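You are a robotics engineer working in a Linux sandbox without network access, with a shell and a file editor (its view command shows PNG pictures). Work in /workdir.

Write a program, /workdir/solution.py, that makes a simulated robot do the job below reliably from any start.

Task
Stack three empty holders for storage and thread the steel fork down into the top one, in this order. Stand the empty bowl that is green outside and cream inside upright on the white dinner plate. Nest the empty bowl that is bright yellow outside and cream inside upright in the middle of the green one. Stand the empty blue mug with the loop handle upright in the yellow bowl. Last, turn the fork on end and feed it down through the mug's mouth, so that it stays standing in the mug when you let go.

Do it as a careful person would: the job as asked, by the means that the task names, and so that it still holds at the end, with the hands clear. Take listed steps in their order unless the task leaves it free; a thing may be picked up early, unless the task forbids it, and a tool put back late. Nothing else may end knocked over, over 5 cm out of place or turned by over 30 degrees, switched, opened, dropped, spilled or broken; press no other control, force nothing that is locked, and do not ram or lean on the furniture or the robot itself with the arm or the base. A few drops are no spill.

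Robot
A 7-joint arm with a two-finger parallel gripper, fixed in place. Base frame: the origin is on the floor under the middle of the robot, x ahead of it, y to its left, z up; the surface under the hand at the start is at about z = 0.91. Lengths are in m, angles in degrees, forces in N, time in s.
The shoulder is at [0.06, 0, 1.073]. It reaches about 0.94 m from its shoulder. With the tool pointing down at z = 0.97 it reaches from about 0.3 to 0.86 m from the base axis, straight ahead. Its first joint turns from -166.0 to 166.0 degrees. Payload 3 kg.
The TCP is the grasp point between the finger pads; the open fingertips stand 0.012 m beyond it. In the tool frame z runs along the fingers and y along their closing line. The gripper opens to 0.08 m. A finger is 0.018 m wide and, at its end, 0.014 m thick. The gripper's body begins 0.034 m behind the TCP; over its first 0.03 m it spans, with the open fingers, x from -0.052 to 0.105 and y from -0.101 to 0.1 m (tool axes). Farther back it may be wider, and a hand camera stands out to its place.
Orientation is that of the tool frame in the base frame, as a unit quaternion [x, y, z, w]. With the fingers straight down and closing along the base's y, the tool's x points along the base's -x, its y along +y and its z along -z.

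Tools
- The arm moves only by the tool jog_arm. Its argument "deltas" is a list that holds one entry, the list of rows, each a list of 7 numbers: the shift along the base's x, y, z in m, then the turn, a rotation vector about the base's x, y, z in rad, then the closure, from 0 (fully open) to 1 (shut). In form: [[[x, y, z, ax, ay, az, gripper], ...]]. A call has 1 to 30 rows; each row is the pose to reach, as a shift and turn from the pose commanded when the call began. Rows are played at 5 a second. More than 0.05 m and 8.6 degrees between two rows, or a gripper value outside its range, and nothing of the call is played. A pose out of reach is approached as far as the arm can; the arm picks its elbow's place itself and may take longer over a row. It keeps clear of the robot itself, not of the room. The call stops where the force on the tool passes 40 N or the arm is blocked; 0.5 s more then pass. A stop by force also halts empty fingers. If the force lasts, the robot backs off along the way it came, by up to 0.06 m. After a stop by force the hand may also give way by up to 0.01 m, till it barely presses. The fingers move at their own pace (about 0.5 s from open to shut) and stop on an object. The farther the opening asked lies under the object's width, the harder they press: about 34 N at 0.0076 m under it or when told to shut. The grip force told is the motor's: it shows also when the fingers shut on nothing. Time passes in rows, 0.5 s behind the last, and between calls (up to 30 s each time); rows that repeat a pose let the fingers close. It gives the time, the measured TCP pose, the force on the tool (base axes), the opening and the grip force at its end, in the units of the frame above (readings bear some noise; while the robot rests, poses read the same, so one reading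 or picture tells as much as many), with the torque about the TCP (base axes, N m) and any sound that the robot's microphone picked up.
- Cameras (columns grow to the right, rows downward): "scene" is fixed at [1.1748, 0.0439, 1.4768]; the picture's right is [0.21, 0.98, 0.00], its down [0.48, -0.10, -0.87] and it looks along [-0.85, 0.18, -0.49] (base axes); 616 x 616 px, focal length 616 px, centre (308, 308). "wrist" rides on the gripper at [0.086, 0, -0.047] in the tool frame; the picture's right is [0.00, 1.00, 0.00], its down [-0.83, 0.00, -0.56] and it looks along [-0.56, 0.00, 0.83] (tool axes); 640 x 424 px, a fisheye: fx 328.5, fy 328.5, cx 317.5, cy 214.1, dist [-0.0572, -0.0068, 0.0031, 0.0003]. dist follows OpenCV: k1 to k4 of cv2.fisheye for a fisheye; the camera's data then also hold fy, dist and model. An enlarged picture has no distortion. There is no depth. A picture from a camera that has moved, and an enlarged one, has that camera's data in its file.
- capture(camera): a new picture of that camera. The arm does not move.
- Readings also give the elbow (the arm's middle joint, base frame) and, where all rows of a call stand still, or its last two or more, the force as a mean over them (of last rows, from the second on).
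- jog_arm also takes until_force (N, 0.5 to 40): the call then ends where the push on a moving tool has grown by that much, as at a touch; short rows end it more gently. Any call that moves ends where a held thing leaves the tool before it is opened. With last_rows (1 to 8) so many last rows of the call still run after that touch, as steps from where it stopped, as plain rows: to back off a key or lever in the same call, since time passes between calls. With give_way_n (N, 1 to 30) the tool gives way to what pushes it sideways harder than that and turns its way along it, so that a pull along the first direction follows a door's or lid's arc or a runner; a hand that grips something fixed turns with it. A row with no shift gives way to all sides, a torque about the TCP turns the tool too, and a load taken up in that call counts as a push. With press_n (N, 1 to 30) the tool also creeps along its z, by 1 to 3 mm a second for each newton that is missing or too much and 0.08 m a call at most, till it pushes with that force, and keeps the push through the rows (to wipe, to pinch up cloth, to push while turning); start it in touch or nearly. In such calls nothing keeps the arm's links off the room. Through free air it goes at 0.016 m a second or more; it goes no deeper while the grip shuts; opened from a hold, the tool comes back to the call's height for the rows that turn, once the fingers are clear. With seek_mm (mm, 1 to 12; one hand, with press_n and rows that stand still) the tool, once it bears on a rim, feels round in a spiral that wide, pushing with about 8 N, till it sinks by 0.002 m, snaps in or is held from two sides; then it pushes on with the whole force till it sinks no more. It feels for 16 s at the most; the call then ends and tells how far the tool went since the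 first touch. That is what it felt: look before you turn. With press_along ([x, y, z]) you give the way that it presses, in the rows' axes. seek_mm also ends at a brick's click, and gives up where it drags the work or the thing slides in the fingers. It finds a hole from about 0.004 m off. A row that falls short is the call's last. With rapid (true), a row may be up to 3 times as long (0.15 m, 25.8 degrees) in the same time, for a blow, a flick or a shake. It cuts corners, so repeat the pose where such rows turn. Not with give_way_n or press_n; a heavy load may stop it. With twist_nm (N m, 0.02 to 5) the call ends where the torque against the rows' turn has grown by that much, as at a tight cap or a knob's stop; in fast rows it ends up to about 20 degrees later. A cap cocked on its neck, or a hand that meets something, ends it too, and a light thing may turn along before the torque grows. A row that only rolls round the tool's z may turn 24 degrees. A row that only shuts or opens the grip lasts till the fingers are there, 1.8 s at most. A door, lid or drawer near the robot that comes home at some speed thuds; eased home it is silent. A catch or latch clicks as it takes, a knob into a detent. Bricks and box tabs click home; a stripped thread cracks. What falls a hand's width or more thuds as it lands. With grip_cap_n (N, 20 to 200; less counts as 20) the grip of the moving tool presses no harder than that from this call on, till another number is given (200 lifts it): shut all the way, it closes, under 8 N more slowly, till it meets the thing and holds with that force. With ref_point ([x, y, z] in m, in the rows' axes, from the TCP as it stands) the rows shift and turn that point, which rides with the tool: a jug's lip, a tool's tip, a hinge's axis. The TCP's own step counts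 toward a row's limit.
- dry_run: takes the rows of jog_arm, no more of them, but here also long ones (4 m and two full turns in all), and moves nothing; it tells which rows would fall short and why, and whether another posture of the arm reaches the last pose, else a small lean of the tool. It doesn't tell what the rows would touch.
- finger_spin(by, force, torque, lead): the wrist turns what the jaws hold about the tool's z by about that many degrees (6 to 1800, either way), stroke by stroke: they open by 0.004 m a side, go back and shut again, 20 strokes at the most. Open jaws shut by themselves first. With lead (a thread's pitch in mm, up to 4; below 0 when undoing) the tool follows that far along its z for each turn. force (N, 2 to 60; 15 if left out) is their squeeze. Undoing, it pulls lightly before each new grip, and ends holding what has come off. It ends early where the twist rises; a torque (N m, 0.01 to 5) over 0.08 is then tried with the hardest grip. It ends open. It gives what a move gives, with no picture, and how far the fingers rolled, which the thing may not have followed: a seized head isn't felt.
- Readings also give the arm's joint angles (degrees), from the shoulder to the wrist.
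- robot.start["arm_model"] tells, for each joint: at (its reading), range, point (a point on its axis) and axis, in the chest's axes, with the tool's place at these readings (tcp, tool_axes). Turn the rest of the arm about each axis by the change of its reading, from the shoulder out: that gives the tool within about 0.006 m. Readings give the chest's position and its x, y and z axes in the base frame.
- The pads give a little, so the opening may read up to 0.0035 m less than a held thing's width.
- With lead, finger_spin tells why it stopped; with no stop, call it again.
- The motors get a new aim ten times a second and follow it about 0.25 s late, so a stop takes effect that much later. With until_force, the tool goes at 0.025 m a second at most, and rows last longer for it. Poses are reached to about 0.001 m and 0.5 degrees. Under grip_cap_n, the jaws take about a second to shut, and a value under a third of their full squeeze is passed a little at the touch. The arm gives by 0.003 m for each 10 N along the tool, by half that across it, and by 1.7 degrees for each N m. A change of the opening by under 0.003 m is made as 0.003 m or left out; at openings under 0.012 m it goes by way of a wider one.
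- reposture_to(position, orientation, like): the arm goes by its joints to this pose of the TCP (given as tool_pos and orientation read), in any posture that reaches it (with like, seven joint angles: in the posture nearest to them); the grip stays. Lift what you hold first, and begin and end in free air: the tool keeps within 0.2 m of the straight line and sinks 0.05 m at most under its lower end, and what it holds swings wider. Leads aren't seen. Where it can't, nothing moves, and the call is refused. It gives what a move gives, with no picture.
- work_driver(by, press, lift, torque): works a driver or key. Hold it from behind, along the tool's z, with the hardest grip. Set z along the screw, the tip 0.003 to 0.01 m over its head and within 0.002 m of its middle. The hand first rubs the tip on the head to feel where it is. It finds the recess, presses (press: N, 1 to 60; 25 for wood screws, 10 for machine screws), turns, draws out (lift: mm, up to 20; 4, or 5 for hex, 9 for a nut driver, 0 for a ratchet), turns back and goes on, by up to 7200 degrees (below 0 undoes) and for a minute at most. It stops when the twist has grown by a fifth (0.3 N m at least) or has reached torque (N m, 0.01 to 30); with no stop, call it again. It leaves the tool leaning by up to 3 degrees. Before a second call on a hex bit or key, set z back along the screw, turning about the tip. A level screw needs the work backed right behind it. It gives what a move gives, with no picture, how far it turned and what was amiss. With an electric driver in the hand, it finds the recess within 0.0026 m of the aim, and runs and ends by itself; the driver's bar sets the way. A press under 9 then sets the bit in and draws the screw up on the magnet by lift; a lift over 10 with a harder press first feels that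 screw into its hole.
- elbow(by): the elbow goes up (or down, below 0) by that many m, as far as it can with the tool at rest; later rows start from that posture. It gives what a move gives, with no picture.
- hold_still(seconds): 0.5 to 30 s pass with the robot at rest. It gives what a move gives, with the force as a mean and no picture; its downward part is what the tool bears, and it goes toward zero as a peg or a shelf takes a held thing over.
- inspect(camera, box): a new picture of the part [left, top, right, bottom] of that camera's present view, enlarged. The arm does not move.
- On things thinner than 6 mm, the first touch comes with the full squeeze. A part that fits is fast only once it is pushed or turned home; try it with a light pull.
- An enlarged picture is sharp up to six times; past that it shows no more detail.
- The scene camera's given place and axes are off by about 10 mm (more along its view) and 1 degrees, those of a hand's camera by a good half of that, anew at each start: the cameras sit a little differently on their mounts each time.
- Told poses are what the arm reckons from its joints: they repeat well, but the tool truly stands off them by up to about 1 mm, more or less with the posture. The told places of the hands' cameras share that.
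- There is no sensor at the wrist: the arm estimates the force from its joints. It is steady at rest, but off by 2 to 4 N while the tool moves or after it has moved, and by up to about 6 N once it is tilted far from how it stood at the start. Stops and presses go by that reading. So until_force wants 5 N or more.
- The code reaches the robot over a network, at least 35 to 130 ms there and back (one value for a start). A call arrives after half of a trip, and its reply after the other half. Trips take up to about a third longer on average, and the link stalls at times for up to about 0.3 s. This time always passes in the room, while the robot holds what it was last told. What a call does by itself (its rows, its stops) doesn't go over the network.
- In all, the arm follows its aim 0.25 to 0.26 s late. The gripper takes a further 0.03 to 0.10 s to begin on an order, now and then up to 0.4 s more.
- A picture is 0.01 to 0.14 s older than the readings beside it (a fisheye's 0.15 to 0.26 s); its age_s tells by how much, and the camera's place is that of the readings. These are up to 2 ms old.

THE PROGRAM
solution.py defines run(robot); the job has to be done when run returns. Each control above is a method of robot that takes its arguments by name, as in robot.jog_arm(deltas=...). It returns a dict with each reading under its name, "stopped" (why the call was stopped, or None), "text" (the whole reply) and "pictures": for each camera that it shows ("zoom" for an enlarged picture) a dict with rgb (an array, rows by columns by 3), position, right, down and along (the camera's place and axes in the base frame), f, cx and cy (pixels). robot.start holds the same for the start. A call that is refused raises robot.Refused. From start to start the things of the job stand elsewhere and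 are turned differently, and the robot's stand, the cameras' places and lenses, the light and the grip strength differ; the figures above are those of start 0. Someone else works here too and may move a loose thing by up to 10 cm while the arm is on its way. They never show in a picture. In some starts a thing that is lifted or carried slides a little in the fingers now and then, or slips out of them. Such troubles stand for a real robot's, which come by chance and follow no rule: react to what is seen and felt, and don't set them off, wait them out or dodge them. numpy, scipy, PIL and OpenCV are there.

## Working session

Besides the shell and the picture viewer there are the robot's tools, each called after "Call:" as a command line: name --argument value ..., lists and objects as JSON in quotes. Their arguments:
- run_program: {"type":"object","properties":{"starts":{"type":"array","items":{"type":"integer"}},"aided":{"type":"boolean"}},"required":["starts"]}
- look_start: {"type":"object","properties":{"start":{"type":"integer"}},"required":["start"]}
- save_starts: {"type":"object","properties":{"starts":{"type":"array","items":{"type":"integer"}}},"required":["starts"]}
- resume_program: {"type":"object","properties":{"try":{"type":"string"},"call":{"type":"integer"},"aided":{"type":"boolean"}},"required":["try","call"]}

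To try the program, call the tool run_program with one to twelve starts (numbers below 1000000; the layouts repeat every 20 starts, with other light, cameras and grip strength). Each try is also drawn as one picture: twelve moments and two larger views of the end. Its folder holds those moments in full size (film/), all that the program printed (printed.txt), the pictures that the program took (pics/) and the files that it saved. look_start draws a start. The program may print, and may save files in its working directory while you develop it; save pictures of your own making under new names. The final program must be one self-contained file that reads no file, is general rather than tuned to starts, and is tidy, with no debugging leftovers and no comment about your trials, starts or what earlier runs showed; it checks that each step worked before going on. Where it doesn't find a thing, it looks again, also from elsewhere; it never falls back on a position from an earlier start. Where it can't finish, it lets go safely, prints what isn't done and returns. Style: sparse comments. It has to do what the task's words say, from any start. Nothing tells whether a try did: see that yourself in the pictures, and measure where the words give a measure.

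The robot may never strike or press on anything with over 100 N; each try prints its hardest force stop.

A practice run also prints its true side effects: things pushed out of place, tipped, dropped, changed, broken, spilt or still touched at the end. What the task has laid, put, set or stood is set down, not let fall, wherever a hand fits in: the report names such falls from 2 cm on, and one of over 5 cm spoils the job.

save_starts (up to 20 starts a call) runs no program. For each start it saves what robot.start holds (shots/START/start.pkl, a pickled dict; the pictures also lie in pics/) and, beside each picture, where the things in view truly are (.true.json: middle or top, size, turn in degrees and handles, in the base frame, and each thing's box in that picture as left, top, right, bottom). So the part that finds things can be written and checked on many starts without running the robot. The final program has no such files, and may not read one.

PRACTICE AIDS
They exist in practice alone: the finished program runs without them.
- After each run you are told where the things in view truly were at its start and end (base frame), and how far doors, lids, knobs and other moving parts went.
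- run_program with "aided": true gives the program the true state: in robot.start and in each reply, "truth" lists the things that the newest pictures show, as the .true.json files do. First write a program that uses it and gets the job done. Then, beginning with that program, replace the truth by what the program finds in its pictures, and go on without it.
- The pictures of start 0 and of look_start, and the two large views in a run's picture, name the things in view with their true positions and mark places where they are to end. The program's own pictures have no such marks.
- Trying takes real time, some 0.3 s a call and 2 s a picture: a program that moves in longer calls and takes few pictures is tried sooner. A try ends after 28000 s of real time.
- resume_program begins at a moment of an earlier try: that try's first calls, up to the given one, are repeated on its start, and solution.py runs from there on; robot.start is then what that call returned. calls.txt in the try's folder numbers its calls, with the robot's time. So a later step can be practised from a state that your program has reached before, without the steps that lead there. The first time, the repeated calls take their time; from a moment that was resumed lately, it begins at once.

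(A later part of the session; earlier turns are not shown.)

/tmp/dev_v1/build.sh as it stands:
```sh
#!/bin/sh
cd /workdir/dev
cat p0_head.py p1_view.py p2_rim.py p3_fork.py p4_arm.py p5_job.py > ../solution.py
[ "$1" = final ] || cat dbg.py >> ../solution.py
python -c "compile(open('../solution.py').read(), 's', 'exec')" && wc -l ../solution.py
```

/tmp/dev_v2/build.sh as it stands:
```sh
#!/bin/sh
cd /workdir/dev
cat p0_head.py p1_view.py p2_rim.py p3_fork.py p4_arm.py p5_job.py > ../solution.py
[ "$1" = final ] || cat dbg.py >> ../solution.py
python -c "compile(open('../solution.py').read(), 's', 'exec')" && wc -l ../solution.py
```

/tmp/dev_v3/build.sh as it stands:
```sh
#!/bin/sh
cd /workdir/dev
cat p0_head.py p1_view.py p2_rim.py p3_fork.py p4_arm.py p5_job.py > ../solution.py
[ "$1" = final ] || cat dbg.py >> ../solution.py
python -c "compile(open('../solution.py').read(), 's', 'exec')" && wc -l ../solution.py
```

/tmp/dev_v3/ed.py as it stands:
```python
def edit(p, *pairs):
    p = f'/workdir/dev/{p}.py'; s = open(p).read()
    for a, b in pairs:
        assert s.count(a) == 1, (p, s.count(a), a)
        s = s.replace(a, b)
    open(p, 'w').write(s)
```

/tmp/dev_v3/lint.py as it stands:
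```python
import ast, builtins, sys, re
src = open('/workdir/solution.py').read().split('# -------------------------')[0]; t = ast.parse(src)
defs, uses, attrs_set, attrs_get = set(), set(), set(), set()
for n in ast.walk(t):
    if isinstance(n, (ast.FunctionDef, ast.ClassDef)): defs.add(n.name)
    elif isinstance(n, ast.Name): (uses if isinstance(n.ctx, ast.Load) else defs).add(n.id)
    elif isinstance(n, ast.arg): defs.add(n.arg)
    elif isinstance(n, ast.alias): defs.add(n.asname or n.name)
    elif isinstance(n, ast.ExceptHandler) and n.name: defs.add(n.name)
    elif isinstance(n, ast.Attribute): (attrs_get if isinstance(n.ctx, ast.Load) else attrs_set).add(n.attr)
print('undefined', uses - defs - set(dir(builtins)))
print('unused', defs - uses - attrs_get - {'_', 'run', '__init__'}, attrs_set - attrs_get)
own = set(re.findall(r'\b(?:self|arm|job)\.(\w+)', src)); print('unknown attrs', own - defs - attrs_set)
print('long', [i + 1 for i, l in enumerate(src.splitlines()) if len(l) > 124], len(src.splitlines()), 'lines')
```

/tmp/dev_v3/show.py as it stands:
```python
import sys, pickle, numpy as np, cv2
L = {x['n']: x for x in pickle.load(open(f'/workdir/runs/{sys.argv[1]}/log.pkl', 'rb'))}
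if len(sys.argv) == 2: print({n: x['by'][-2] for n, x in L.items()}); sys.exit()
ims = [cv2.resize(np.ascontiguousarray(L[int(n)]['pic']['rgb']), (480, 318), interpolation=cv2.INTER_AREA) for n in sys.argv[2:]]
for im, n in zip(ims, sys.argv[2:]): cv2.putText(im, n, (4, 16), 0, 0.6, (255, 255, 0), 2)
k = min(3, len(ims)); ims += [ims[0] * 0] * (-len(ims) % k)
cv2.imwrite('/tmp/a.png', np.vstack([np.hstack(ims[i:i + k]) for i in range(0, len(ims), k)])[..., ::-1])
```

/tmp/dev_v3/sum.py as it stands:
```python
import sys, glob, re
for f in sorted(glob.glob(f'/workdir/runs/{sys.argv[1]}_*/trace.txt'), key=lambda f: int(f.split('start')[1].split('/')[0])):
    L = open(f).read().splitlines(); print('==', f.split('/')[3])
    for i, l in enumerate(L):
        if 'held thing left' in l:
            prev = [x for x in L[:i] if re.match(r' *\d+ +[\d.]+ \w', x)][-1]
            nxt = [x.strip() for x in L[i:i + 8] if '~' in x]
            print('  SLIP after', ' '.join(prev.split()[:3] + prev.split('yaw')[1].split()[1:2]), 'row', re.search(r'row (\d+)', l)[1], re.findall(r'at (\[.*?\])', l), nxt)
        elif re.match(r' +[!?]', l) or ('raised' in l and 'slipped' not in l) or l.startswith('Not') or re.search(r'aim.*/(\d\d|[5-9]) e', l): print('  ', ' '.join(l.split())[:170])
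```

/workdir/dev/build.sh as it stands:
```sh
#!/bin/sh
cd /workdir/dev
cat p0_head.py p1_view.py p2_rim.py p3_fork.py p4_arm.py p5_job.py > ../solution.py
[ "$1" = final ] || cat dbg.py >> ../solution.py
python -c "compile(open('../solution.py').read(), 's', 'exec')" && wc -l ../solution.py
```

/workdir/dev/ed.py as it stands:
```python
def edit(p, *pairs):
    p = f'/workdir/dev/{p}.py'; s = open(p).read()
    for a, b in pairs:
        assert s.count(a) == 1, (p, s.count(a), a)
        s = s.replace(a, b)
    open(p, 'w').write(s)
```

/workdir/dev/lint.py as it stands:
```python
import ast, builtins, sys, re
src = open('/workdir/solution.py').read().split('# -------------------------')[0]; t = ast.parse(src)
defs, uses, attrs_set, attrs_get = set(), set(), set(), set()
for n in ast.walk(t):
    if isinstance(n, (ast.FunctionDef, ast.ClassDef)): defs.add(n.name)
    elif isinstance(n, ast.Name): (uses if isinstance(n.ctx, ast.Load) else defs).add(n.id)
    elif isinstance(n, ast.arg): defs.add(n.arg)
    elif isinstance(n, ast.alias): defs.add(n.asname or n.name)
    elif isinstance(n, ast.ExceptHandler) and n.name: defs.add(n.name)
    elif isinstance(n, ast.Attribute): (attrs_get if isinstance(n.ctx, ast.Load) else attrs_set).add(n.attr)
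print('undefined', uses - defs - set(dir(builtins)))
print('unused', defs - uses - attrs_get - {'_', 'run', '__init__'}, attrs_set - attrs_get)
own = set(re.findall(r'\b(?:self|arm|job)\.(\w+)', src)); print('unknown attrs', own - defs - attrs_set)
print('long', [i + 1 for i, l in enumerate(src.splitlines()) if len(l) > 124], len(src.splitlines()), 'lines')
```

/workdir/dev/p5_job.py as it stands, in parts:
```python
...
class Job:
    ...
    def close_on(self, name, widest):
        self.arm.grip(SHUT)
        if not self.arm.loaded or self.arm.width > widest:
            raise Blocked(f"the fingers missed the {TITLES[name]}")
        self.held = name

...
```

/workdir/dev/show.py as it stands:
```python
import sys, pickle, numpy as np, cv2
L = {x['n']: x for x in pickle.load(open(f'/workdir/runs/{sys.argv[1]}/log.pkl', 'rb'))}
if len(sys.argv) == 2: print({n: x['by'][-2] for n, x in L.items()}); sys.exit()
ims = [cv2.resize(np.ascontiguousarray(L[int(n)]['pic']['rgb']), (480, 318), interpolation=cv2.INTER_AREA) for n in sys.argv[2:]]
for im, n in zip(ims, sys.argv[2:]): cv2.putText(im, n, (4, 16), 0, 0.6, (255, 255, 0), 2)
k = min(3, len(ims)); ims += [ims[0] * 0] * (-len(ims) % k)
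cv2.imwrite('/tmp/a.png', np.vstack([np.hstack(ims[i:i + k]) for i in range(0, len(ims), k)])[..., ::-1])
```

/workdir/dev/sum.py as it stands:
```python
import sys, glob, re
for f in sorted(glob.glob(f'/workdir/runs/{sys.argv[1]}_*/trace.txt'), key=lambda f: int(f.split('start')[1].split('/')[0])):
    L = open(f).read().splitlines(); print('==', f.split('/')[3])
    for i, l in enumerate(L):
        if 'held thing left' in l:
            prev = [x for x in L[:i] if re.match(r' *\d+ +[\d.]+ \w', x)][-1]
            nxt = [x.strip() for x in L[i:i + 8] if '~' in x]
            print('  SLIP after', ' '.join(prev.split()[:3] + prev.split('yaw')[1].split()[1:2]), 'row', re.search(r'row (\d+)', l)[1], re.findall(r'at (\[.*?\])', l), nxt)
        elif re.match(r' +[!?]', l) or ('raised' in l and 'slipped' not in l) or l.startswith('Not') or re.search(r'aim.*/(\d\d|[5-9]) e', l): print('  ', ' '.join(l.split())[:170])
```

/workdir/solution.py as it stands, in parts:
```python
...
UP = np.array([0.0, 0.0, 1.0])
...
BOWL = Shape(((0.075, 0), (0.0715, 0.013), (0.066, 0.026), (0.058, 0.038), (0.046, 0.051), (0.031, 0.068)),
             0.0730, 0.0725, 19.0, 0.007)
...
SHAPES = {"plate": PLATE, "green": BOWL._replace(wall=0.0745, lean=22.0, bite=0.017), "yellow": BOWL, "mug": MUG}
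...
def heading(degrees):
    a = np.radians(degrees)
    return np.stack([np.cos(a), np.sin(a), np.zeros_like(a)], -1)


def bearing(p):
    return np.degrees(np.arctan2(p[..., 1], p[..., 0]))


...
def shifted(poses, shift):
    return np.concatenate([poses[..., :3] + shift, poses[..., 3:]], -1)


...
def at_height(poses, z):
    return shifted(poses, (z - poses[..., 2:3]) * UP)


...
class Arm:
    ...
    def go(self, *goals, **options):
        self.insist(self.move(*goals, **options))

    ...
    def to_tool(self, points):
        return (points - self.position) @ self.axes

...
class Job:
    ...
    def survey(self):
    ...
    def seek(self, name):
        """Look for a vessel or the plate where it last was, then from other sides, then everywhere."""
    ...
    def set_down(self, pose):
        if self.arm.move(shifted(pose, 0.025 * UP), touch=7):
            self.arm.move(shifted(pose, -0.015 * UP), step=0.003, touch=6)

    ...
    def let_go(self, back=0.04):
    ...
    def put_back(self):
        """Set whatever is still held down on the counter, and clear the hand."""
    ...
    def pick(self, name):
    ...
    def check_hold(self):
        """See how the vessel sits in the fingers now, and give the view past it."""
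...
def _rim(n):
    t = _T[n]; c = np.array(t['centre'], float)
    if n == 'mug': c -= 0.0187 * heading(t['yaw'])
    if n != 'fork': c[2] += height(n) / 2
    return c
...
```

Call:
run_program --starts '[14,21,3]' --aided true

```text
start 14: the program ran to its end; ended at 794 s after 398 calls; force stops 0; side effects: none; picture: runs/029_start14/film.png
truly, at the start (base frame, m): cereal bowl middle [0.375, 0.587, 0.944], turned -45.0 degrees; dinner plate middle [0.515, 0.4, 0.922], turned -48.0 degrees; cereal bowl middle [0.617, 0.135, 0.944], turned 85.0 degrees; mug middle [0.257, 0.467, 0.957], turned -10.0 degrees; fork middle [0.134, 0.694, 0.921], turned -99.0 degrees
truly, at the end (base frame, m): cereal bowl middle [0.431, 0.559, 0.946], turned -49.0 degrees; dinner plate middle [0.519, 0.395, 0.922], turned -49.0 degrees; cereal bowl middle [0.617, 0.135, 0.944], turned 85.0 degrees; mug middle [0.257, 0.467, 0.957], turned -10.0 degrees; fork middle [0.134, 0.694, 0.921], turned -99.0 degrees; cheese bowl middle [0.346, 0.785, 0.946], turned -45.0 degrees; mixing bowl middle [0.658, 0.701, 0.966], turned -45.0 degrees; silicone spatula middle [0.29, 0.919, 0.916], turned 48.0 degrees
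X 0 w 0.0032 0.0031 tilt 1 0 slide [-0.  2. 10.]; X 1 w 0.0112 0.0112 tilt 2 3 slide [ 0. -0. -0.]; X 2 w 0.011 0.011 tilt 1 2 slide [-1.  1. -0.]; X 3 w 0.0098 0.0098 tilt 8 9 slide [1. 0. 1.]; X 0 w 0.0032 0.0032 tilt 1 2 slide [-1.  0. -0.]; X 1 w 0.0098 0.0098 tilt 4 4 slide [ 0. -0. -0.]; X 2 w 0.0097 0.0034 tilt 3 3 slide [0. 3. 6.]; X 3 w 0.0098 0.0098 tilt 8 8 slide [-1. -0. -0.]; X 0 w 0.0032 0.0032 tilt 1 2 slide [-0.  0. -0.]; X 1 w 0.0098 0.01 tilt 4 4 slide [ 1. -0. -0.]; X 2 w 0.0098 0.0098 tilt 2 3 slide [-0.  1.  0.]; X 3 w 0.0098 0.0098 tilt 8 9 slide [-1.  1.  0.]; X 0 w 0.0032 0.0032 tilt 1 2 slide [-1.  1.  0.]; X 1 w 0.0098 0.0098 tilt 4 5 slide [-1.  0.  3.]; X 2 w 0.0098 0.0098 tilt 3 3 slide [-0.  1.  0.]; X 3 w 0.0098 0.0098 tilt 8 8 slide [ 1.  0. -0.]; X 0 w 0.0034 0.0034 tilt 1 1 slide [-1.  1.  1.]; X 1 w 0.0098 0.0098 tilt 5 5 slide [-0.  1.  0.]; X 2 w 0.0097 0.0097 tilt 3 3 slide [1. 0. 0.]; X 3 w 0.0098 0.0098 tilt 8 8 slide [-0. -1. -0.]; X 0 w 0.0032 0.0032 tilt 1 2 slide [0. 0. 0.]; X 1 w 0.0098 0.0098 tilt 4 5 slide [-0. -1.  0.]; X 2 w 0.0097 0.0097 tilt 3 3 slide [-0. -0.  0.]; X 3 w 0.0098 0.0098 tilt 8 9 slide [-0.  0. -0.]
cpu 51

start 21: the program ran to its end; ended at 825 s after 403 calls; force stops 0; side effects: none; picture: runs/029_start21/film.png
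truly, at the start (base frame, m): cereal bowl middle [0.44, 0.571, 0.944], turned 137.0 degrees; dinner plate middle [0.564, 0.359, 0.922], turned -45.0 degrees; cereal bowl middle [0.708, 0.125, 0.944], turned 137.0 degrees; mug middle [0.254, 0.524, 0.957], turned -10.0 degrees; fork middle [0.166, 0.721, 0.921], turned 26.0 degrees
truly, at the end (base frame, m): cereal bowl middle [0.512, 0.526, 0.944], turned 127.0 degrees; dinner plate middle [0.572, 0.344, 0.922], turned -49.0 degrees; cereal bowl middle [0.708, 0.125, 0.944], turned 137.0 degrees; mug middle [0.254, 0.524, 0.957], turned -10.0 degrees; fork middle [0.166, 0.721, 0.921], turned 26.0 degrees; cheese bowl middle [0.382, 0.82, 0.946], turned -45.0 degrees; mixing bowl middle [0.694, 0.737, 0.966], turned -45.0 degrees
X 0 w 0.0047 0.0047 tilt 1 1 slide [-1. -1. -0.]; X 1 w 0.012 0.011 tilt 0 4 slide [-1.  2.  4.]; X 2 w 0.0116 0.0116 tilt 1 1 slide [0. 1. 0.]; X 3 w 0.0128 0.0128 tilt 0 0 slide [ 0.  1. -0.]; X 0 w 0.0047 0.0047 tilt 1 0 slide [-0. -0. -1.]; X 1 w 0.0116 0.0116 tilt 1 2 slide [0. 0. 1.]; X 2 w 0.0112 0.0112 tilt 2 2 slide [ 0. -0.  0.]; X 3 w 0.0124 0.0124 tilt 0 0 slide [ 0.  1. -0.]; X 0 w 0.0039 0.0039 tilt 1 1 slide [-1.  0. -0.]; X 1 w 0.0102 0.0102 tilt 3 3 slide [ 0. -1. -0.]; X 2 w 0.0098 0.0099 tilt 3 3 slide [ 0. -0.  1.]; X 3 w 0.0106 0.0098 tilt 5 9 slide [1. 3. 1.]; X 0 w 0.0032 0.0032 tilt 1 1 slide [ 0. -0.  0.]; X 1 w 0.0099 0.0099 tilt 4 5 slide [ 1. -0.  0.]; X 2 w 0.0098 0.0098 tilt 2 3 slide [-0. -0.  0.]; X 3 w 0.0113 0.01 tilt 1 8 slide [-0.  5. -6.]; X 0 w 0.0032 0.0032 tilt 1 2 slide [ 0. -0.  0.]; X 1 w 0.01 0.0099 tilt 4 5 slide [-0.  0.  0.]; X 2 w 0.0098 0.0098 tilt 3 3 slide [-0. -0.  0.]; X 3 w 0.0099 0.0099 tilt 9 9 slide [ 0. -1.  0.]; X 0 w 0.0032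 0.0032 tilt 3 2 slide [ 0. -1.  1.]; X 1 w 0.0099 0.0099 tilt 5 5 slide [-0.  1. -0.]; X 2 w 0.0033 0.0033 tilt 3 3 slide [ 0. -1. -0.]; X 3 w 0.0099 0.0099 tilt 9 9 slide [-0. -0. -1.]
cpu 47

start 3: the program ran to its end; ended at 798 s after 398 calls; force stops 0; side effects: none; picture: runs/029_start3/film.png
truly, at the start (base frame, m): cereal bowl middle [0.661, 0.168, 0.944], turned 21.0 degrees; dinner plate middle [0.552, -0.095, 0.922], turned -90.0 degrees; cereal bowl middle [0.502, -0.359, 0.944], turned -23.0 degrees; mug middle [0.452, 0.135, 0.957], turned 45.0 degrees; fork middle [0.437, 0.369, 0.921], turned -114.0 degrees
truly, at the end (base frame, m): cereal bowl middle [0.717, 0.166, 0.944], turned 38.0 degrees; dinner plate middle [0.552, -0.095, 0.922], turned -90.0 degrees; cereal bowl middle [0.502, -0.359, 0.944], turned -23.0 degrees; mug middle [0.452, 0.135, 0.957], turned 45.0 degrees; fork middle [0.437, 0.369, 0.921], turned -114.0 degrees; cheese bowl middle [0.75, 0.36, 0.946], turned -90.0 degrees; mixing bowl middle [0.911, 0.08, 0.966], turned -90.0 degrees; silicone spatula middle [0.805, 0.495, 0.916], turned 3.0 degrees
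X 0 w 0.0046 0.0046 tilt 1 1 slide [ 1. -0. -0.]; X 1 w 0.0113 0.0113 tilt 2 2 slide [0. 1. 0.]; X 2 w 0.0107 0.0107 tilt 2 2 slide [-0. -0.  1.]; X 3 w 0.0128 0.0128 tilt 1 2 slide [ 0.  0. -0.]; X 0 w 0.0048 0.0048 tilt 1 1 slide [-0.  1.  1.]; X 1 w 0.0118 0.0115 tilt 3 3 slide [-0.  0.  0.]; X 2 w 0.0113 0.0113 tilt 2 2 slide [-0.  1.  0.]; X 3 w 0.0107 0.0107 tilt 6 7 slide [-1.  0. -1.]; X 0 w 0.0032 0.0034 tilt 2 2 slide [ 1. -0.  1.]; X 1 w 0.0103 0.0095 tilt 2 4 slide [-0. -1.  5.]; X 2 w 0.0099 0.0099 tilt 2 3 slide [-1. -1.  1.]; X 3 w 0.0099 0.0099 tilt 8 9 slide [-0.  0. -0.]; X 0 w 0.0034 0.0032 tilt 1 1 slide [1. 0. 7.]; X 1 w 0.0103 0.0103 tilt 2 2 slide [-0. -1.  0.]; X 2 w 0.0097 0.0097 tilt 2 3 slide [ 0. -0.  0.]; X 3 w 0.0099 0.0099 tilt 8 8 slide [ 1.  0. -1.]; X 0 w 0.0032 0.0034 tilt 1 1 slide [1. 0. 0.]; X 1 w 0.0099 0.0099 tilt 4 5 slide [-0. -0. -0.]; X 2 w 0.0099 0.0099 tilt 3 3 slide [1. 0. 0.]; X 3 w 0.0099 0.0099 tilt 9 9 slide [-0.  1.  1.]; X 0 w 0.0032 0.0034 tilt 1 1 slide [ 1. -1.  1.]; X 1 w 0.0107 0.0105 tilt 1 2 slide [ 0. -0. -1.]; X 2 w 0.0099 0.0099 tilt 2 3 slide [-1. -0.  1.]; X 3 w 0.0113 0.0113 tilt 2 2 slide [ 0.  0. -1.]
cpu 50
```

```bash
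cd /workdir && sh dev/build.sh && cat > dev/e8.py <<'EOF'


def _work(j):
    j.survey(); arm = j.arm; home = j.rims['green'].centre
    configs = [(0.0725, 19, 0.007), (0.0715, 18, 0.017)]
    for k in range(20):
        wall, lean, bite = configs[k % 2]; SHAPES['green'] = BOWL._replace(wall=wall, lean=lean, bite=bite)
        try:
            j.seek('green'); j.pick('green')
            c0 = arm.to_tool(np.array(_T['green']['centre'])); w0 = arm.width; t0 = _T['green']['tilt']; p = arm.pose
            e = np.round((j.rims['green'].centre - _rim('green')) * 1000)
            up = shifted(p, 0.07 * UP); side = 0.045 * heading(bearing(p) + 90)
            over = shifted(up, (home - j.rims['green'].centre) * [1, 1, 0])
            arm.go(up, step=0.012); arm.go(shifted(over, side), shifted(over, -side), shifted(over, side), over, step=0.02)
            j.check_hold(); c1 = arm.to_tool(np.array(_T['green']['centre']))
            print(f'X {k % 2} w {w0*1000:.0f} {arm.width*1000:.0f} t {t0} {_T["green"]["tilt"]} s {np.linalg.norm(c1 - c0) * 1000:.0f}', e if k < 4 else '')
            j.set_down(at_height(over, p[2])); j.let_go()
        except Trouble as e:
            print(f'X {k % 2} {str(e)[:16]}'); j.put_back()
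Job.work = _work
EOF
cat dev/e8.py >> solution.py
```

```text
1398 ../solution.py
```

Call:
run_program --starts '[14,21,3,4]' --aided true

```text
start 14: the program ran to its end; ended at 660 s after 350 calls; force stops 0; side effects: serving bowl was dropped, not set down; picture: runs/030_start14/film.png
truly, at the start (base frame, m): cereal bowl middle [0.375, 0.587, 0.944], turned -45.0 degrees; dinner plate middle [0.515, 0.4, 0.922], turned -48.0 degrees; cereal bowl middle [0.617, 0.135, 0.944], turned 85.0 degrees; mug middle [0.257, 0.467, 0.957], turned -10.0 degrees; fork middle [0.134, 0.694, 0.921], turned -99.0 degrees
truly, at the end (base frame, m): cereal bowl middle [0.37, 0.586, 0.944], turned -33.0 degrees; dinner plate middle [0.516, 0.399, 0.922], turned -48.0 degrees; cereal bowl middle [0.617, 0.135, 0.944], turned 85.0 degrees; mug middle [0.257, 0.467, 0.957], turned -10.0 degrees; fork middle [0.134, 0.694, 0.921], turned -99.0 degrees; mixing bowl middle [0.658, 0.701, 0.966], turned -45.0 degrees; cheese bowl middle [0.346, 0.785, 0.946], turned -45.0 degrees; silicone spatula middle [0.29, 0.919, 0.916], turned 48.0 degrees
X 0 w 3 3 t 1 2 s 1 [ 0. -0. -2.]; X 1 w 11 10 t 0 1 s 1 [-1. -5.  0.]; X 0 the fingers miss; X 1 w 10 10 t 0 1 s 1 [-1. -4. -1.]; X 0 w 3 3 t 1 1 s 1 ; X 1 w 11 11 t 0 0 s 1 ; X 0 w 3 3 t 1 1 s 1 ; X 1 w 11 11 t 0 0 s 1 ; X 0 w 3 3 t 1 2 s 1 ; X 1 w 11 10 t 0 2 s 1 ; X 0 w 3 3 t 2 2 s 1 ; X 1 w 11 11 t 0 1 s 1 ; X 0 w 3 3 t 1 1 s 1 ; X 1 w 11 11 t 0 0 s 1 ; X 0 w 3 3 t 2 2 s 0 ; X 1 w 11 11 t 0 1 s 1 ; X 0 w 3 3 t 1 2 s 1 ; X 1 w 11 23 t 0 46 s 64 ; X 0 w 3 3 t 1 2 s 1 ; X 1 w 11 11 t 0 0 s 0 
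cpu 48

start 21: the program ran to its end; ended at 672 s after 348 calls; force stops 1, the hardest at 40 N; side effects: none; picture: runs/030_start21/film.png
truly, at the start (base frame, m): cereal bowl middle [0.44, 0.571, 0.944], turned 137.0 degrees; dinner plate middle [0.564, 0.359, 0.922], turned -45.0 degrees; cereal bowl middle [0.708, 0.125, 0.944], turned 137.0 degrees; mug middle [0.254, 0.524, 0.957], turned -10.0 degrees; fork middle [0.166, 0.721, 0.921], turned 26.0 degrees
truly, at the end (base frame, m): cereal bowl middle [0.443, 0.569, 0.944], turned 92.0 degrees; dinner plate middle [0.564, 0.359, 0.922], turned -45.0 degrees; cereal bowl middle [0.708, 0.125, 0.944], turned 137.0 degrees; mug middle [0.254, 0.524, 0.957], turned -10.0 degrees; fork middle [0.166, 0.721, 0.921], turned 26.0 degrees; cheese bowl middle [0.382, 0.82, 0.946], turned -45.0 degrees; mixing bowl middle [0.694, 0.737, 0.966], turned -45.0 degrees
truly, parts that move: top worktop unit drawer slides from 0 (shut) to 475 (open) mm: 0 at the start, 0 to 0 on the way, 0 at the end
X 0 the load slipped; X 1 w 10 10 t 1 1 s 1 [ 2. -5. -1.]; X 0 w 3 3 t 1 1 s 0 [0. 1. 0.]; X 1 w 10 10 t 0 0 s 1 [-2.  2. -1.]; X 0 the load slipped; X 1 w 10 10 t 1 1 s 1 ; X 0 w 5 5 t 1 1 s 1 ; X 1 w 11 13 t 0 12 s 14 ; X 0 w 5 4 t 0 3 s 3 ; X 1 w 10 10 t 0 0 s 1 ; X 0 w 3 3 t 1 2 s 0 ; X 1 w 10 10 t 0 0 s 0 ; X 0 w 3 3 t 1 2 s 0 ; X 1 w 10 10 t 0 0 s 1 ; X 0 w 3 3 t 1 1 s 1 ; X 1 w 10 10 t 0 0 s 1 ; X 0 stopped in row 7; X 1 w 11 11 t 0 0 s 1 ; X 0 w 3 3 t 1 1 s 0 ; X 1 w 10 10 t 0 0 s 1 
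cpu 43

start 3: the program ran to its end; ended at 680 s after 354 calls; force stops 0; side effects: none; picture: runs/030_start3/film.png
truly, at the start (base frame, m): cereal bowl middle [0.661, 0.168, 0.944], turned 21.0 degrees; dinner plate middle [0.552, -0.095, 0.922], turned -90.0 degrees; cereal bowl middle [0.502, -0.359, 0.944], turned -23.0 degrees; mug middle [0.452, 0.135, 0.957], turned 45.0 degrees; fork middle [0.437, 0.369, 0.921], turned -114.0 degrees
truly, at the end (base frame, m): cereal bowl middle [0.663, 0.173, 0.944], turned 29.0 degrees; dinner plate middle [0.552, -0.095, 0.922], turned -90.0 degrees; cereal bowl middle [0.502, -0.359, 0.944], turned -23.0 degrees; mug middle [0.452, 0.135, 0.957], turned 45.0 degrees; fork middle [0.437, 0.369, 0.921], turned -114.0 degrees; mixing bowl middle [0.911, 0.08, 0.966], turned -90.0 degrees; cheese bowl middle [0.75, 0.36, 0.946], turned -90.0 degrees
X 0 w 4 4 t 2 3 s 2 [ 0. -2. -1.]; X 1 w 10 10 t 0 0 s 1 [-2. -5. -2.]; X 0 w 3 3 t 1 1 s 1 [-1. -0. -1.]; X 1 w 10 10 t 0 1 s 1 [-4. -3. -2.]; X 0 w 3 3 t 1 1 s 1 ; X 1 w 10 10 t 0 0 s 0 ; X 0 w 3 3 t 2 2 s 1 ; X 1 w 10 9 t 1 1 s 8 ; X 0 w 3 3 t 1 1 s 0 ; X 1 w 10 10 t 0 0 s 1 ; X 0 w 3 3 t 1 1 s 0 ; X 1 w 10 10 t 0 0 s 0 ; X 0 w 3 3 t 1 2 s 0 ; X 1 w 10 10 t 0 0 s 1 ; X 0 w 3 3 t 1 1 s 1 ; X 1 w 10 10 t 0 1 s 1 ; X 0 w 3 3 t 1 1 s 1 ; X 1 w 10 10 t 0 0 s 1 ; X 0 w 3 3 t 1 2 s 1 ; X 1 w 10 10 t 0 0 s 1 
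cpu 45

start 4: the program ran to its end; ended at 674 s after 349 calls; force stops 0; side effects: none; picture: runs/030_start4/film.png
truly, at the start (base frame, m): cereal bowl middle [0.39, 0.546, 0.944], turned -132.0 degrees; dinner plate middle [0.493, 0.288, 0.922], turned -45.0 degrees; cereal bowl middle [0.622, 0.079, 0.944], turned 137.0 degrees; mug middle [0.205, 0.427, 0.957], turned 91.0 degrees; fork middle [0.059, 0.607, 0.921], turned -107.0 degrees
truly, at the end (base frame, m): cereal bowl middle [0.388, 0.551, 0.944], turned -135.0 degrees; dinner plate middle [0.493, 0.288, 0.922], turned -45.0 degrees; cereal bowl middle [0.622, 0.079, 0.944], turned 137.0 degrees; mug middle [0.205, 0.427, 0.957], turned 91.0 degrees; fork middle [0.059, 0.607, 0.921], turned -107.0 degrees; mixing bowl middle [0.623, 0.666, 0.966], turned -45.0 degrees; cheese bowl middle [0.311, 0.75, 0.946], turned -45.0 degrees; ramekin middle [0.781, 0.251, 0.939], turned -45.0 degrees
X 0 w 4 4 t 1 1 s 1 [-2. -1. -1.]; X 1 w 10 10 t 0 1 s 0 [ 1. -3. -2.]; X 0 w 3 3 t 1 2 s 1 [ 1. -0. -1.]; X 1 w 10 10 t 1 1 s 1 [ 3. -4. -1.]; X 0 the load slipped; X 1 w 10 10 t 0 0 s 1 ; X 0 w 3 3 t 1 2 s 1 ; X 1 w 10 10 t 0 0 s 1 ; X 0 w 3 3 t 1 1 s 0 ; X 1 w 10 10 t 1 1 s 1 ; X 0 w 3 3 t 1 1 s 0 ; X 1 the load slipped; X 0 w 3 3 t 1 1 s 1 ; X 1 w 10 10 t 0 1 s 1 ; X 0 w 3 3 t 1 1 s 2 ; X 1 w 10 10 t 0 1 s 1 ; X 0 w 3 3 t 1 2 s 1 ; X 1 w 10 10 t 0 1 s 1 ; X 0 w 3 3 t 1 1 s 0 ; X 1 w 10 10 t 0 1 s 1 
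cpu 45
```

```bash
cd /workdir && grep -B4 -A4 "fingers miss" runs/030_start14/trace.txt | cut -c1-220 | head -14; echo; grep -B5 -A5 "X 0 stopped" runs/030_start21/trace.txt | cut -c1-260; cat runs/030_start21/printed.txt | tail -3 | cut -c1-100
```

```text
 39   99.1 pick  w 0.011 yaw 139  green sup 0.85 tilt 0/0 e [-1. -5.  0.] |
 42  105.3 check_hold  w 0.0102 yaw 139  green sup 0.00 tilt 0/1 e [-1. -3. -3.] |
X 1 w 11 10 t 0 1 s 1 [-1. -5.  0.]
      ~ green moved [ 0.     0.001 -0.069] tilt 0
 55  129.5 pick raised Blocked('the fingers missed the green bowl')
X 0 the fingers miss
 58  133.7 put_back  w 0.02 yaw 124 
      ~ green moved [0.062 0.053 0.   ] tilt 0
 67  148.7 pick  w 0.0098 yaw 122  green sup 0.95 tilt 0/0 e [-1. -4. -1.] |
 70  156.3 check_hold  w 0.0098 yaw 121  green sup 0.00 tilt 1/1 e [-0. -5. -0.] |

278  541.7 check_hold  w 0.0099 yaw 174  green sup 0.00 tilt 1/0 e [-3.  1. -2.] |
X 1 w 10 10 t 0 0 s 1 
      ~ green moved [ 0.001  0.001 -0.07 ] tilt 0
292  567.3 pick  w 0.0033 yaw 175  green sup 0.66 tilt 0/1 e [-1. -0. -2.] |
      ! call 293 stop stopped in row 7: the force on the tool passed its limit at 40 N (the readings are from af at [0.3918, 0.6125, 1.0443] F [-1.1, 0.6, 1.6] w 0.0106
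X 0 stopped in row 7
      route [-2 -2]
297  577.0 put_back  w 0.02 yaw 173 
      ~ green moved [-0.052  0.039 -0.002] tilt 0
306  591.5 pick  w 0.0106 yaw 185  green sup 0.57 tilt 0/0 e [ 4. -2.  0.] |
309  597.6 check_hold  w 0.0106 yaw 190  green sup 0.00 tilt 1/0 e [ 5. -1. -1.] |
X 0 the load slipped; X 1 w 10 10 t 1 1 s 1 [ 2. -5. -1.]; X 0 w 3 3 t 1 1 s 0 [0. 1. 0.]; X 1 w 10 
cpu 43
```

```bash
cd /workdir/dev && python - <<'EOF'
from ed import edit
edit('p0_head', ('BOWL._replace(wall=0.0745, lean=22.0, bite=0.017)', 'BOWL'))
edit('p5_job', ('self.close_on(name, 0.016)', 'self.close_on(name, 0.008)'))
EOF
cd .. && sh dev/build.sh && python dev/lint.py
```

```text
1398 ../solution.py
undefined set()
unused set() set()
unknown attrs {'__dict__', 'inward'}
long [] 1292 lines
```

Call:
run_program --starts '[43,44,45,46,47,48,49,50,51,52,53,54]' --aided true

```text
start 43: the program ran to its end; ended at 216 s after 103 calls; force stops 0; side effects: none; picture: runs/031_start43/film.png
truly, at the start (base frame, m): cereal bowl middle [0.661, 0.168, 0.944], turned 21.0 degrees; dinner plate middle [0.552, -0.095, 0.922], turned -90.0 degrees; cereal bowl middle [0.502, -0.359, 0.944], turned -23.0 degrees; mug middle [0.452, 0.135, 0.957], turned 45.0 degrees; fork middle [0.437, 0.369, 0.921], turned -114.0 degrees
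truly, at the end (base frame, m): cereal bowl middle [0.553, -0.094, 0.95], turned 13.0 degrees; dinner plate middle [0.552, -0.095, 0.922], turned -90.0 degrees; cereal bowl middle [0.553, -0.097, 0.975], turned -14.0 degrees; mug middle [0.56, -0.087, 1.001], turned 52.0 degrees; fork middle [0.562, -0.078, 1.042], turned -118.0 degrees
truly, parts that move: top worktop unit drawer slides from 0 (shut) to 475 (open) mm: 0 at the start, 0 to 0 on the way, 0 at the end; second worktop unit drawer slides from 0 (shut) to 475 (open) mm: 0 at the start, 0 to 0 on the way, 0 at the end
Trying again: the mug is no longer where it was
cpu 34

start 44: the program ran to its end; ended at 208 s after 95 calls; force stops 0; side effects: none; picture: runs/031_start44/film.png
truly, at the start (base frame, m): cereal bowl middle [0.39, 0.546, 0.944], turned -132.0 degrees; dinner plate middle [0.493, 0.288, 0.922], turned -45.0 degrees; cereal bowl middle [0.622, 0.079, 0.944], turned 137.0 degrees; mug middle [0.205, 0.427, 0.957], turned 91.0 degrees; fork middle [0.059, 0.607, 0.921], turned -107.0 degrees
truly, at the end (base frame, m): cereal bowl middle [0.495, 0.29, 0.95], turned -156.0 degrees; dinner plate middle [0.493, 0.288, 0.922], turned -45.0 degrees; cereal bowl middle [0.492, 0.29, 0.975], turned 125.0 degrees; mug middle [0.49, 0.302, 1.002], turned 93.0 degrees; fork middle [0.494, 0.311, 1.042], turned -102.0 degrees
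truly, parts that move: top worktop unit drawer slides from 0 (shut) to 475 (open) mm: 0 at the start, 0 to 0 on the way, 0 at the end

cpu 33

start 45: the program ran to its end; ended at 244 s after 111 calls; force stops 0; side effects: none; picture: runs/031_start45/film.png
truly, at the start (base frame, m): cereal bowl middle [0.363, 0.603, 0.944], turned 147.0 degrees; dinner plate middle [0.474, 0.342, 0.922], turned -145.0 degrees; cereal bowl middle [0.653, 0.166, 0.944], turned -137.0 degrees; mug middle [0.232, 0.514, 0.957], turned -60.0 degrees; fork middle [0.14, 0.675, 0.921], turned -173.0 degrees
truly, at the end (base frame, m): cereal bowl middle [0.476, 0.343, 0.95], turned 126.0 degrees; dinner plate middle [0.474, 0.342, 0.922], turned -145.0 degrees; cereal bowl middle [0.474, 0.343, 0.975], turned -129.0 degrees; mug middle [0.479, 0.331, 1.001], turned -67.0 degrees; fork middle [0.498, 0.344, 1.041], turned 174.0 degrees; ramekin middle [0.781, 0.322, 0.939], turned -45.0 degrees

cpu 33

start 46: the program ran to its end; ended at 242 s after 111 calls; force stops 0; side effects: none; picture: runs/031_start46/film.png
truly, at the start (base frame, m): cereal bowl middle [0.316, 0.568, 0.944], turned -80.0 degrees; dinner plate middle [0.526, 0.354, 0.922], turned -44.0 degrees; cereal bowl middle [0.605, 0.068, 0.944], turned 141.0 degrees; mug middle [0.188, 0.409, 0.957], turned 28.0 degrees; fork middle [0.157, 0.597, 0.921], turned -134.0 degrees
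truly, at the end (base frame, m): cereal bowl middle [0.528, 0.356, 0.95], turned -106.0 degrees; dinner plate middle [0.526, 0.354, 0.922], turned -44.0 degrees; cereal bowl middle [0.53, 0.353, 0.975], turned 154.0 degrees; mug middle [0.541, 0.358, 1.002], turned 22.0 degrees; fork middle [0.543, 0.369, 1.042], turned -137.0 degrees; ramekin middle [0.746, 0.286, 0.939], turned -45.0 degrees
truly, parts that move: top worktop unit drawer slides from 0 (shut) to 475 (open) mm: 0 at the start, 0 to 0 on the way, 0 at the end; left pan cupboard door turns from 0 (shut) to 108 (open) degrees: 0 at the start, 0 to 0 on the way, 0 at the end

cpu 33

start 47: the program ran to its end; ended at 231 s after 111 calls; force stops 1, the hardest at 40 N; side effects: none; picture: runs/031_start47/film.png
truly, at the start (base frame, m): cereal bowl middle [0.412, 0.53, 0.944], turned -49.0 degrees; dinner plate middle [0.528, 0.252, 0.922], turned -45.0 degrees; cereal bowl middle [0.658, 0.017, 0.944], turned -48.0 degrees; mug middle [0.304, 0.382, 0.957], turned -88.0 degrees; fork middle [0.139, 0.507, 0.921], turned 60.0 degrees
truly, at the end (base frame, m): cereal bowl middle [0.525, 0.252, 0.95], turned -107.0 degrees; dinner plate middle [0.528, 0.252, 0.922], turned -45.0 degrees; cereal bowl middle [0.525, 0.252, 0.975], turned -55.0 degrees; mug middle [0.524, 0.24, 1.002], turned -89.0 degrees; fork middle [0.502, 0.241, 1.041], turned 40.0 degrees
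truly, parts that move: left pan cupboard door turns from 0 (shut) to 108 (open) degrees: 0 at the start, 0 to 0 on the way, 0 at the end
Trying again: the load slipped out of the fingers
cpu 36

start 48: the program ran to its end; ended at 257 s after 122 calls; force stops 0; side effects: none; picture: runs/031_start48/film.png
truly, at the start (base frame, m): cereal bowl middle [0.403, 0.448, 0.944], turned 133.0 degrees; dinner plate middle [0.528, 0.252, 0.922], turned -45.0 degrees; cereal bowl middle [0.698, 0.071, 0.944], turned 45.0 degrees; mug middle [0.26, 0.357, 0.957], turned -85.0 degrees; fork middle [0.098, 0.515, 0.921], turned 105.0 degrees
truly, at the end (base frame, m): cereal bowl middle [0.527, 0.254, 0.95], turned 113.0 degrees; dinner plate middle [0.528, 0.252, 0.922], turned -45.0 degrees; cereal bowl middle [0.525, 0.254, 0.975], turned 50.0 degrees; mug middle [0.525, 0.241, 1.001], turned -87.0 degrees; fork middle [0.498, 0.249, 1.041], turned 24.0 degrees
Trying again: the green bowl is no longer where it was
cpu 38

start 49: the program ran to its end; ended at 290 s after 134 calls; force stops 0; side effects: none; picture: runs/031_start49/film.png
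truly, at the start (base frame, m): cereal bowl middle [0.385, 0.561, 0.944], turned 143.0 degrees; dinner plate middle [0.554, 0.387, 0.922], turned -140.0 degrees; cereal bowl middle [0.691, 0.159, 0.944], turned -45.0 degrees; mug middle [0.217, 0.46, 0.957], turned 95.0 degrees; fork middle [0.188, 0.74, 0.921], turned -34.0 degrees
truly, at the end (base frame, m): cereal bowl middle [0.555, 0.388, 0.95], turned 131.0 degrees; dinner plate middle [0.554, 0.387, 0.922], turned -140.0 degrees; cereal bowl middle [0.556, 0.387, 0.975], turned -40.0 degrees; mug middle [0.553, 0.399, 1.001], turned 96.0 degrees; fork middle [0.536, 0.402, 1.04], turned -47.0 degrees; mixing bowl middle [0.658, 0.701, 0.966], turned -45.0 degrees
truly, parts that move: top worktop unit drawer slides from 0 (shut) to 475 (open) mm: 0 at the start, 0 to 0 on the way, 0 at the end
Trying again: the green bowl is no longer where it was; Trying again: the load slipped out of the fingers
cpu 36

start 50: the program ran to its end; ended at 204 s after 95 calls; force stops 0; side effects: none; picture: runs/031_start50/film.png
truly, at the start (base frame, m): cereal bowl middle [0.41, 0.543, 0.944], turned 144.0 degrees; dinner plate middle [0.539, 0.265, 0.922], turned 136.0 degrees; cereal bowl middle [0.72, 0.068, 0.944], turned 8.0 degrees; mug middle [0.248, 0.412, 0.957], turned -148.0 degrees; fork middle [0.128, 0.565, 0.921], turned 29.0 degrees
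truly, at the end (base frame, m): cereal bowl middle [0.538, 0.268, 0.95], turned 133.0 degrees; dinner plate middle [0.539, 0.265, 0.922], turned 136.0 degrees; cereal bowl middle [0.536, 0.268, 0.975], turned 15.0 degrees; mug middle [0.526, 0.263, 1.002], turned -155.0 degrees; fork middle [0.519, 0.256, 1.042], turned 29.0 degrees

cpu 30

start 51: the program ran to its end; ended at 221 s after 100 calls; force stops 0; side effects: none; picture: runs/031_start51/film.png
truly, at the start (base frame, m): cereal bowl middle [0.306, 0.54, 0.944], turned 49.0 degrees; dinner plate middle [0.458, 0.323, 0.922], turned -45.0 degrees; cereal bowl middle [0.612, 0.007, 0.944], turned 44.0 degrees; mug middle [0.203, 0.399, 0.957], turned -168.0 degrees; fork middle [0.073, 0.609, 0.921], turned 32.0 degrees
truly, at the end (base frame, m): cereal bowl middle [0.458, 0.325, 0.95], turned 10.0 degrees; dinner plate middle [0.458, 0.323, 0.922], turned -45.0 degrees; cereal bowl middle [0.458, 0.326, 0.975], turned 64.0 degrees; mug middle [0.447, 0.325, 1.002], turned -168.0 degrees; fork middle [0.437, 0.333, 1.042], turned -13.0 degrees

cpu 39

start 52: the program ran to its end; ended at 206 s after 97 calls; force stops 0; side effects: none; picture: runs/031_start52/film.png
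truly, at the start (base frame, m): cereal bowl middle [0.407, 0.494, 0.944], turned -52.0 degrees; dinner plate middle [0.528, 0.252, 0.922], turned -45.0 degrees; cereal bowl middle [0.694, -0.022, 0.944], turned -87.0 degrees; mug middle [0.26, 0.357, 0.957], turned 19.0 degrees; fork middle [0.158, 0.472, 0.921], turned 60.0 degrees; cheese bowl middle [0.346, 0.714, 0.946], turned -45.0 degrees
truly, at the end (base frame, m): cereal bowl middle [0.529, 0.251, 0.95], turned -77.0 degrees; dinner plate middle [0.528, 0.252, 0.922], turned -45.0 degrees; cereal bowl middle [0.531, 0.252, 0.975], turned -88.0 degrees; mug middle [0.543, 0.254, 1.001], turned 16.0 degrees; fork middle [0.539, 0.271, 1.043], turned -131.0 degrees
truly, parts that move: left pan cupboard door turns from 0 (shut) to 108 (open) degrees: 0 at the start, 0 to 0 on the way, 0 at the end

cpu 32

start 53: the program ran to its end; ended at 217 s after 109 calls; force stops 0; side effects: none; picture: runs/031_start53/film.png
truly, at the start (base frame, m): cereal bowl middle [0.375, 0.587, 0.944], turned -45.0 degrees; dinner plate middle [0.558, 0.352, 0.922], turned 125.0 degrees; cereal bowl middle [0.728, 0.059, 0.944], turned -67.0 degrees; mug middle [0.269, 0.48, 0.957], turned 43.0 degrees; fork middle [0.128, 0.692, 0.921], turned -5.0 degrees
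truly, at the end (base frame, m): cereal bowl middle [0.559, 0.356, 0.95], turned -68.0 degrees; dinner plate middle [0.558, 0.352, 0.922], turned 125.0 degrees; cereal bowl middle [0.559, 0.358, 0.975], turned -69.0 degrees; mug middle [0.567, 0.368, 1.001], turned 51.0 degrees; fork middle [0.561, 0.38, 1.04], turned -101.0 degrees; ramekin middle [0.817, 0.287, 0.939], turned -45.0 degrees
truly, parts that move: top worktop unit drawer slides from 0 (shut) to 475 (open) mm: 0 at the start, 0 to 0 on the way, 0 at the end; second worktop unit drawer slides from 0 (shut) to 475 (open) mm: 0 at the start, 0 to 0 on the way, 0 at the end
Trying again: the yellow bowl does not stand as it should; Trying again: the mug is no longer where it was
cpu 32

start 54: the program ran to its end; ended at 260 s after 116 calls; force stops 0; side effects: none; picture: runs/031_start54/film.png
truly, at the start (base frame, m): cereal bowl middle [0.375, 0.587, 0.944], turned -45.0 degrees; dinner plate middle [0.515, 0.4, 0.922], turned -48.0 degrees; cereal bowl middle [0.617, 0.135, 0.944], turned 85.0 degrees; mug middle [0.257, 0.467, 0.957], turned -10.0 degrees; fork middle [0.134, 0.694, 0.921], turned -99.0 degrees
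truly, at the end (base frame, m): cereal bowl middle [0.513, 0.4, 0.95], turned -48.0 degrees; dinner plate middle [0.515, 0.4, 0.922], turned -48.0 degrees; cereal bowl middle [0.512, 0.401, 0.975], turned 94.0 degrees; mug middle [0.525, 0.401, 1.001], turned -7.0 degrees; fork middle [0.524, 0.424, 1.041], turned -125.0 degrees

cpu 35
```

```bash
cd /workdir && python dev/sum.py 031 | grep -v "^==.*\$" ; grep -B3 -A8 "passed its limit" runs/031_start47/trace.txt | cut -c1-230; echo; sed -n '8,22p' runs/031_start53/trace.txt | cut -c1-200; python dev/show.py 031_start53 | cut -c1-700
```

```text
   57 134.1 pick raised Trouble('the mug is no longer where it was')
   24 73.2 aim w 0.0076 yaw 157 green sup 0.00 tilt 34/32 e [ 0. 18. -10.] | plate sup 0.93 tilt 0/0 e [ 0. -1. 1.] |
   ! call 25 stop stopped in row 3: the force on the tool passed its limit at 40 N (the readings are from af at [0.5227, 0.1762, 1.0386] F [-1.5, -0.6, 0.2] w 0.0
   19 61.0 pick raised Trouble('the green bowl is no longer where it was')
   19 65.8 pick raised Trouble('the green bowl is no longer where it was')
  SLIP after 107 238.9 check_fork fork row 6 ['[0.1501, 0.6339, 0.99]'] []
   62 131.9 pick raised Trouble('the mug is no longer where it was')
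      route [5 6 7 6 7 7 7 7]
 24   73.2 check_hold  w 0.0076 yaw 157  green sup 0.00 tilt 34/32 e [  0.  18. -10.] |
 24   73.2 aim  w 0.0076 yaw 157  green sup 0.00 tilt 34/32 e [  0.  18. -10.] | plate sup 0.93 tilt 0/0 e [ 0. -1.  1.] |
      ! call 25 stop stopped in row 3: the force on the tool passed its limit at 40 N (the readings are from af at [0.5227, 0.1762, 1.0386] F [-1.5, -0.6, 0.2] w 0.0
 26   74.9 check_hold raised Trouble('the load slipped out of the fingers')
Trying again: the load slipped out of the fingers
 29   79.4 put_back  w 0.02 yaw 158 
 31   81.9 check True w 0.02 yaw 150  green sup 1.00 tilt 0/0 e [-1. -0.  0.] |
 38   94.3 pick  w 0.0041 yaw 156  green sup 0.70 tilt 0/0 e [ 1. -1.  0.] |
      route [7]
 40   96.9 check_hold  w 0.0041 yaw 156  green sup 0.00 tilt 0/1 e [ 2. -1. -2.] |
 40   96.9 aim  w 0.0041 yaw 156  green sup 0.00 tilt 0/1 e [ 2. -1. -2.] | plate sup 0.79 tilt 0/0 e [ 0. -1.  1.] |

 33   83.2 check True w 0.0205 yaw 165  green sup 1.00 tilt 0/0 e [0. 1. 0.] |
 35   87.0 check False w 0.0205 yaw 180  yellow sup 1.00 tilt 0/0 e [-1.  1.  0.] |
 42   99.0 pick  w 0.0046 yaw 190  yellow sup 0.89 tilt 0/1 e [-2. -0.  0.] |
      route [ 5  5  7  7  8 11 12 12 12 12]
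 44  105.0 check_hold  w 0.0046 yaw 159  yellow sup 0.00 tilt 0/1 e [-2. -0. -0.] |
 44  105.0 aim  w 0.0046 yaw 159  yellow sup 0.00 tilt 0/1 e [-2. -0. -0.] | green sup 1.00 tilt 0/0 e [-0.  1.  0.] |
 47  111.8 check_hold  w 0.0046 yaw 159  yellow sup 0.00 tilt 1/1 e [-1. -1. -0.] |
 52  118.3 check False w 0.0205 yaw 165  yellow sup 0.54 tilt 19/0 e [ 3. -4. 16.] |
Trying again: the yellow bowl does not stand as it should
 54  120.6 put_back  w 0.0205 yaw 165 
 56  121.8 check True w 0.0205 yaw 165  yellow sup 1.00 tilt 0/0 e [1. 0. 0.] |
 58  125.6 check False w 0.0205 yaw 135  mug sup 1.00 tilt 0/0 e [1. 2. 1.] h 1 |
      ~ mug moved [0.057 0.075 0.   ] tilt 0
 62  131.9 pick raised Trouble('the mug is no longer where it was')
Trying again: the mug is no longer where it was
{3: 'peer', 5: 'peer', 7: 'peer', 10: 'peer', 12: 'peer', 14: 'peer', 16: 'peer', 18: 'pick', 20: 'pick', 23: 'pick', 25: 'check_hold', 28: 'check_hold', 33: 'peer', 35: 'peer', 37: 'pick', 39: 'pick', 42: 'pick', 44: 'check_hold', 47: 'check_hold', 52: 'peer', 56: 'peer', 58: 'peer', 60: 'pick', 62: 'pick', 66: 'peer', 68: 'pick', 70: 'pick', 73: 'pick', 75: 'check_hold', 78: 'check_hold', 83: 'peer', 87: 'peer', 90: 'pick_fork', 95: 'check_fork', 97: 'check_fork', 100: 'check_fork', 109: 'peer'}
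```

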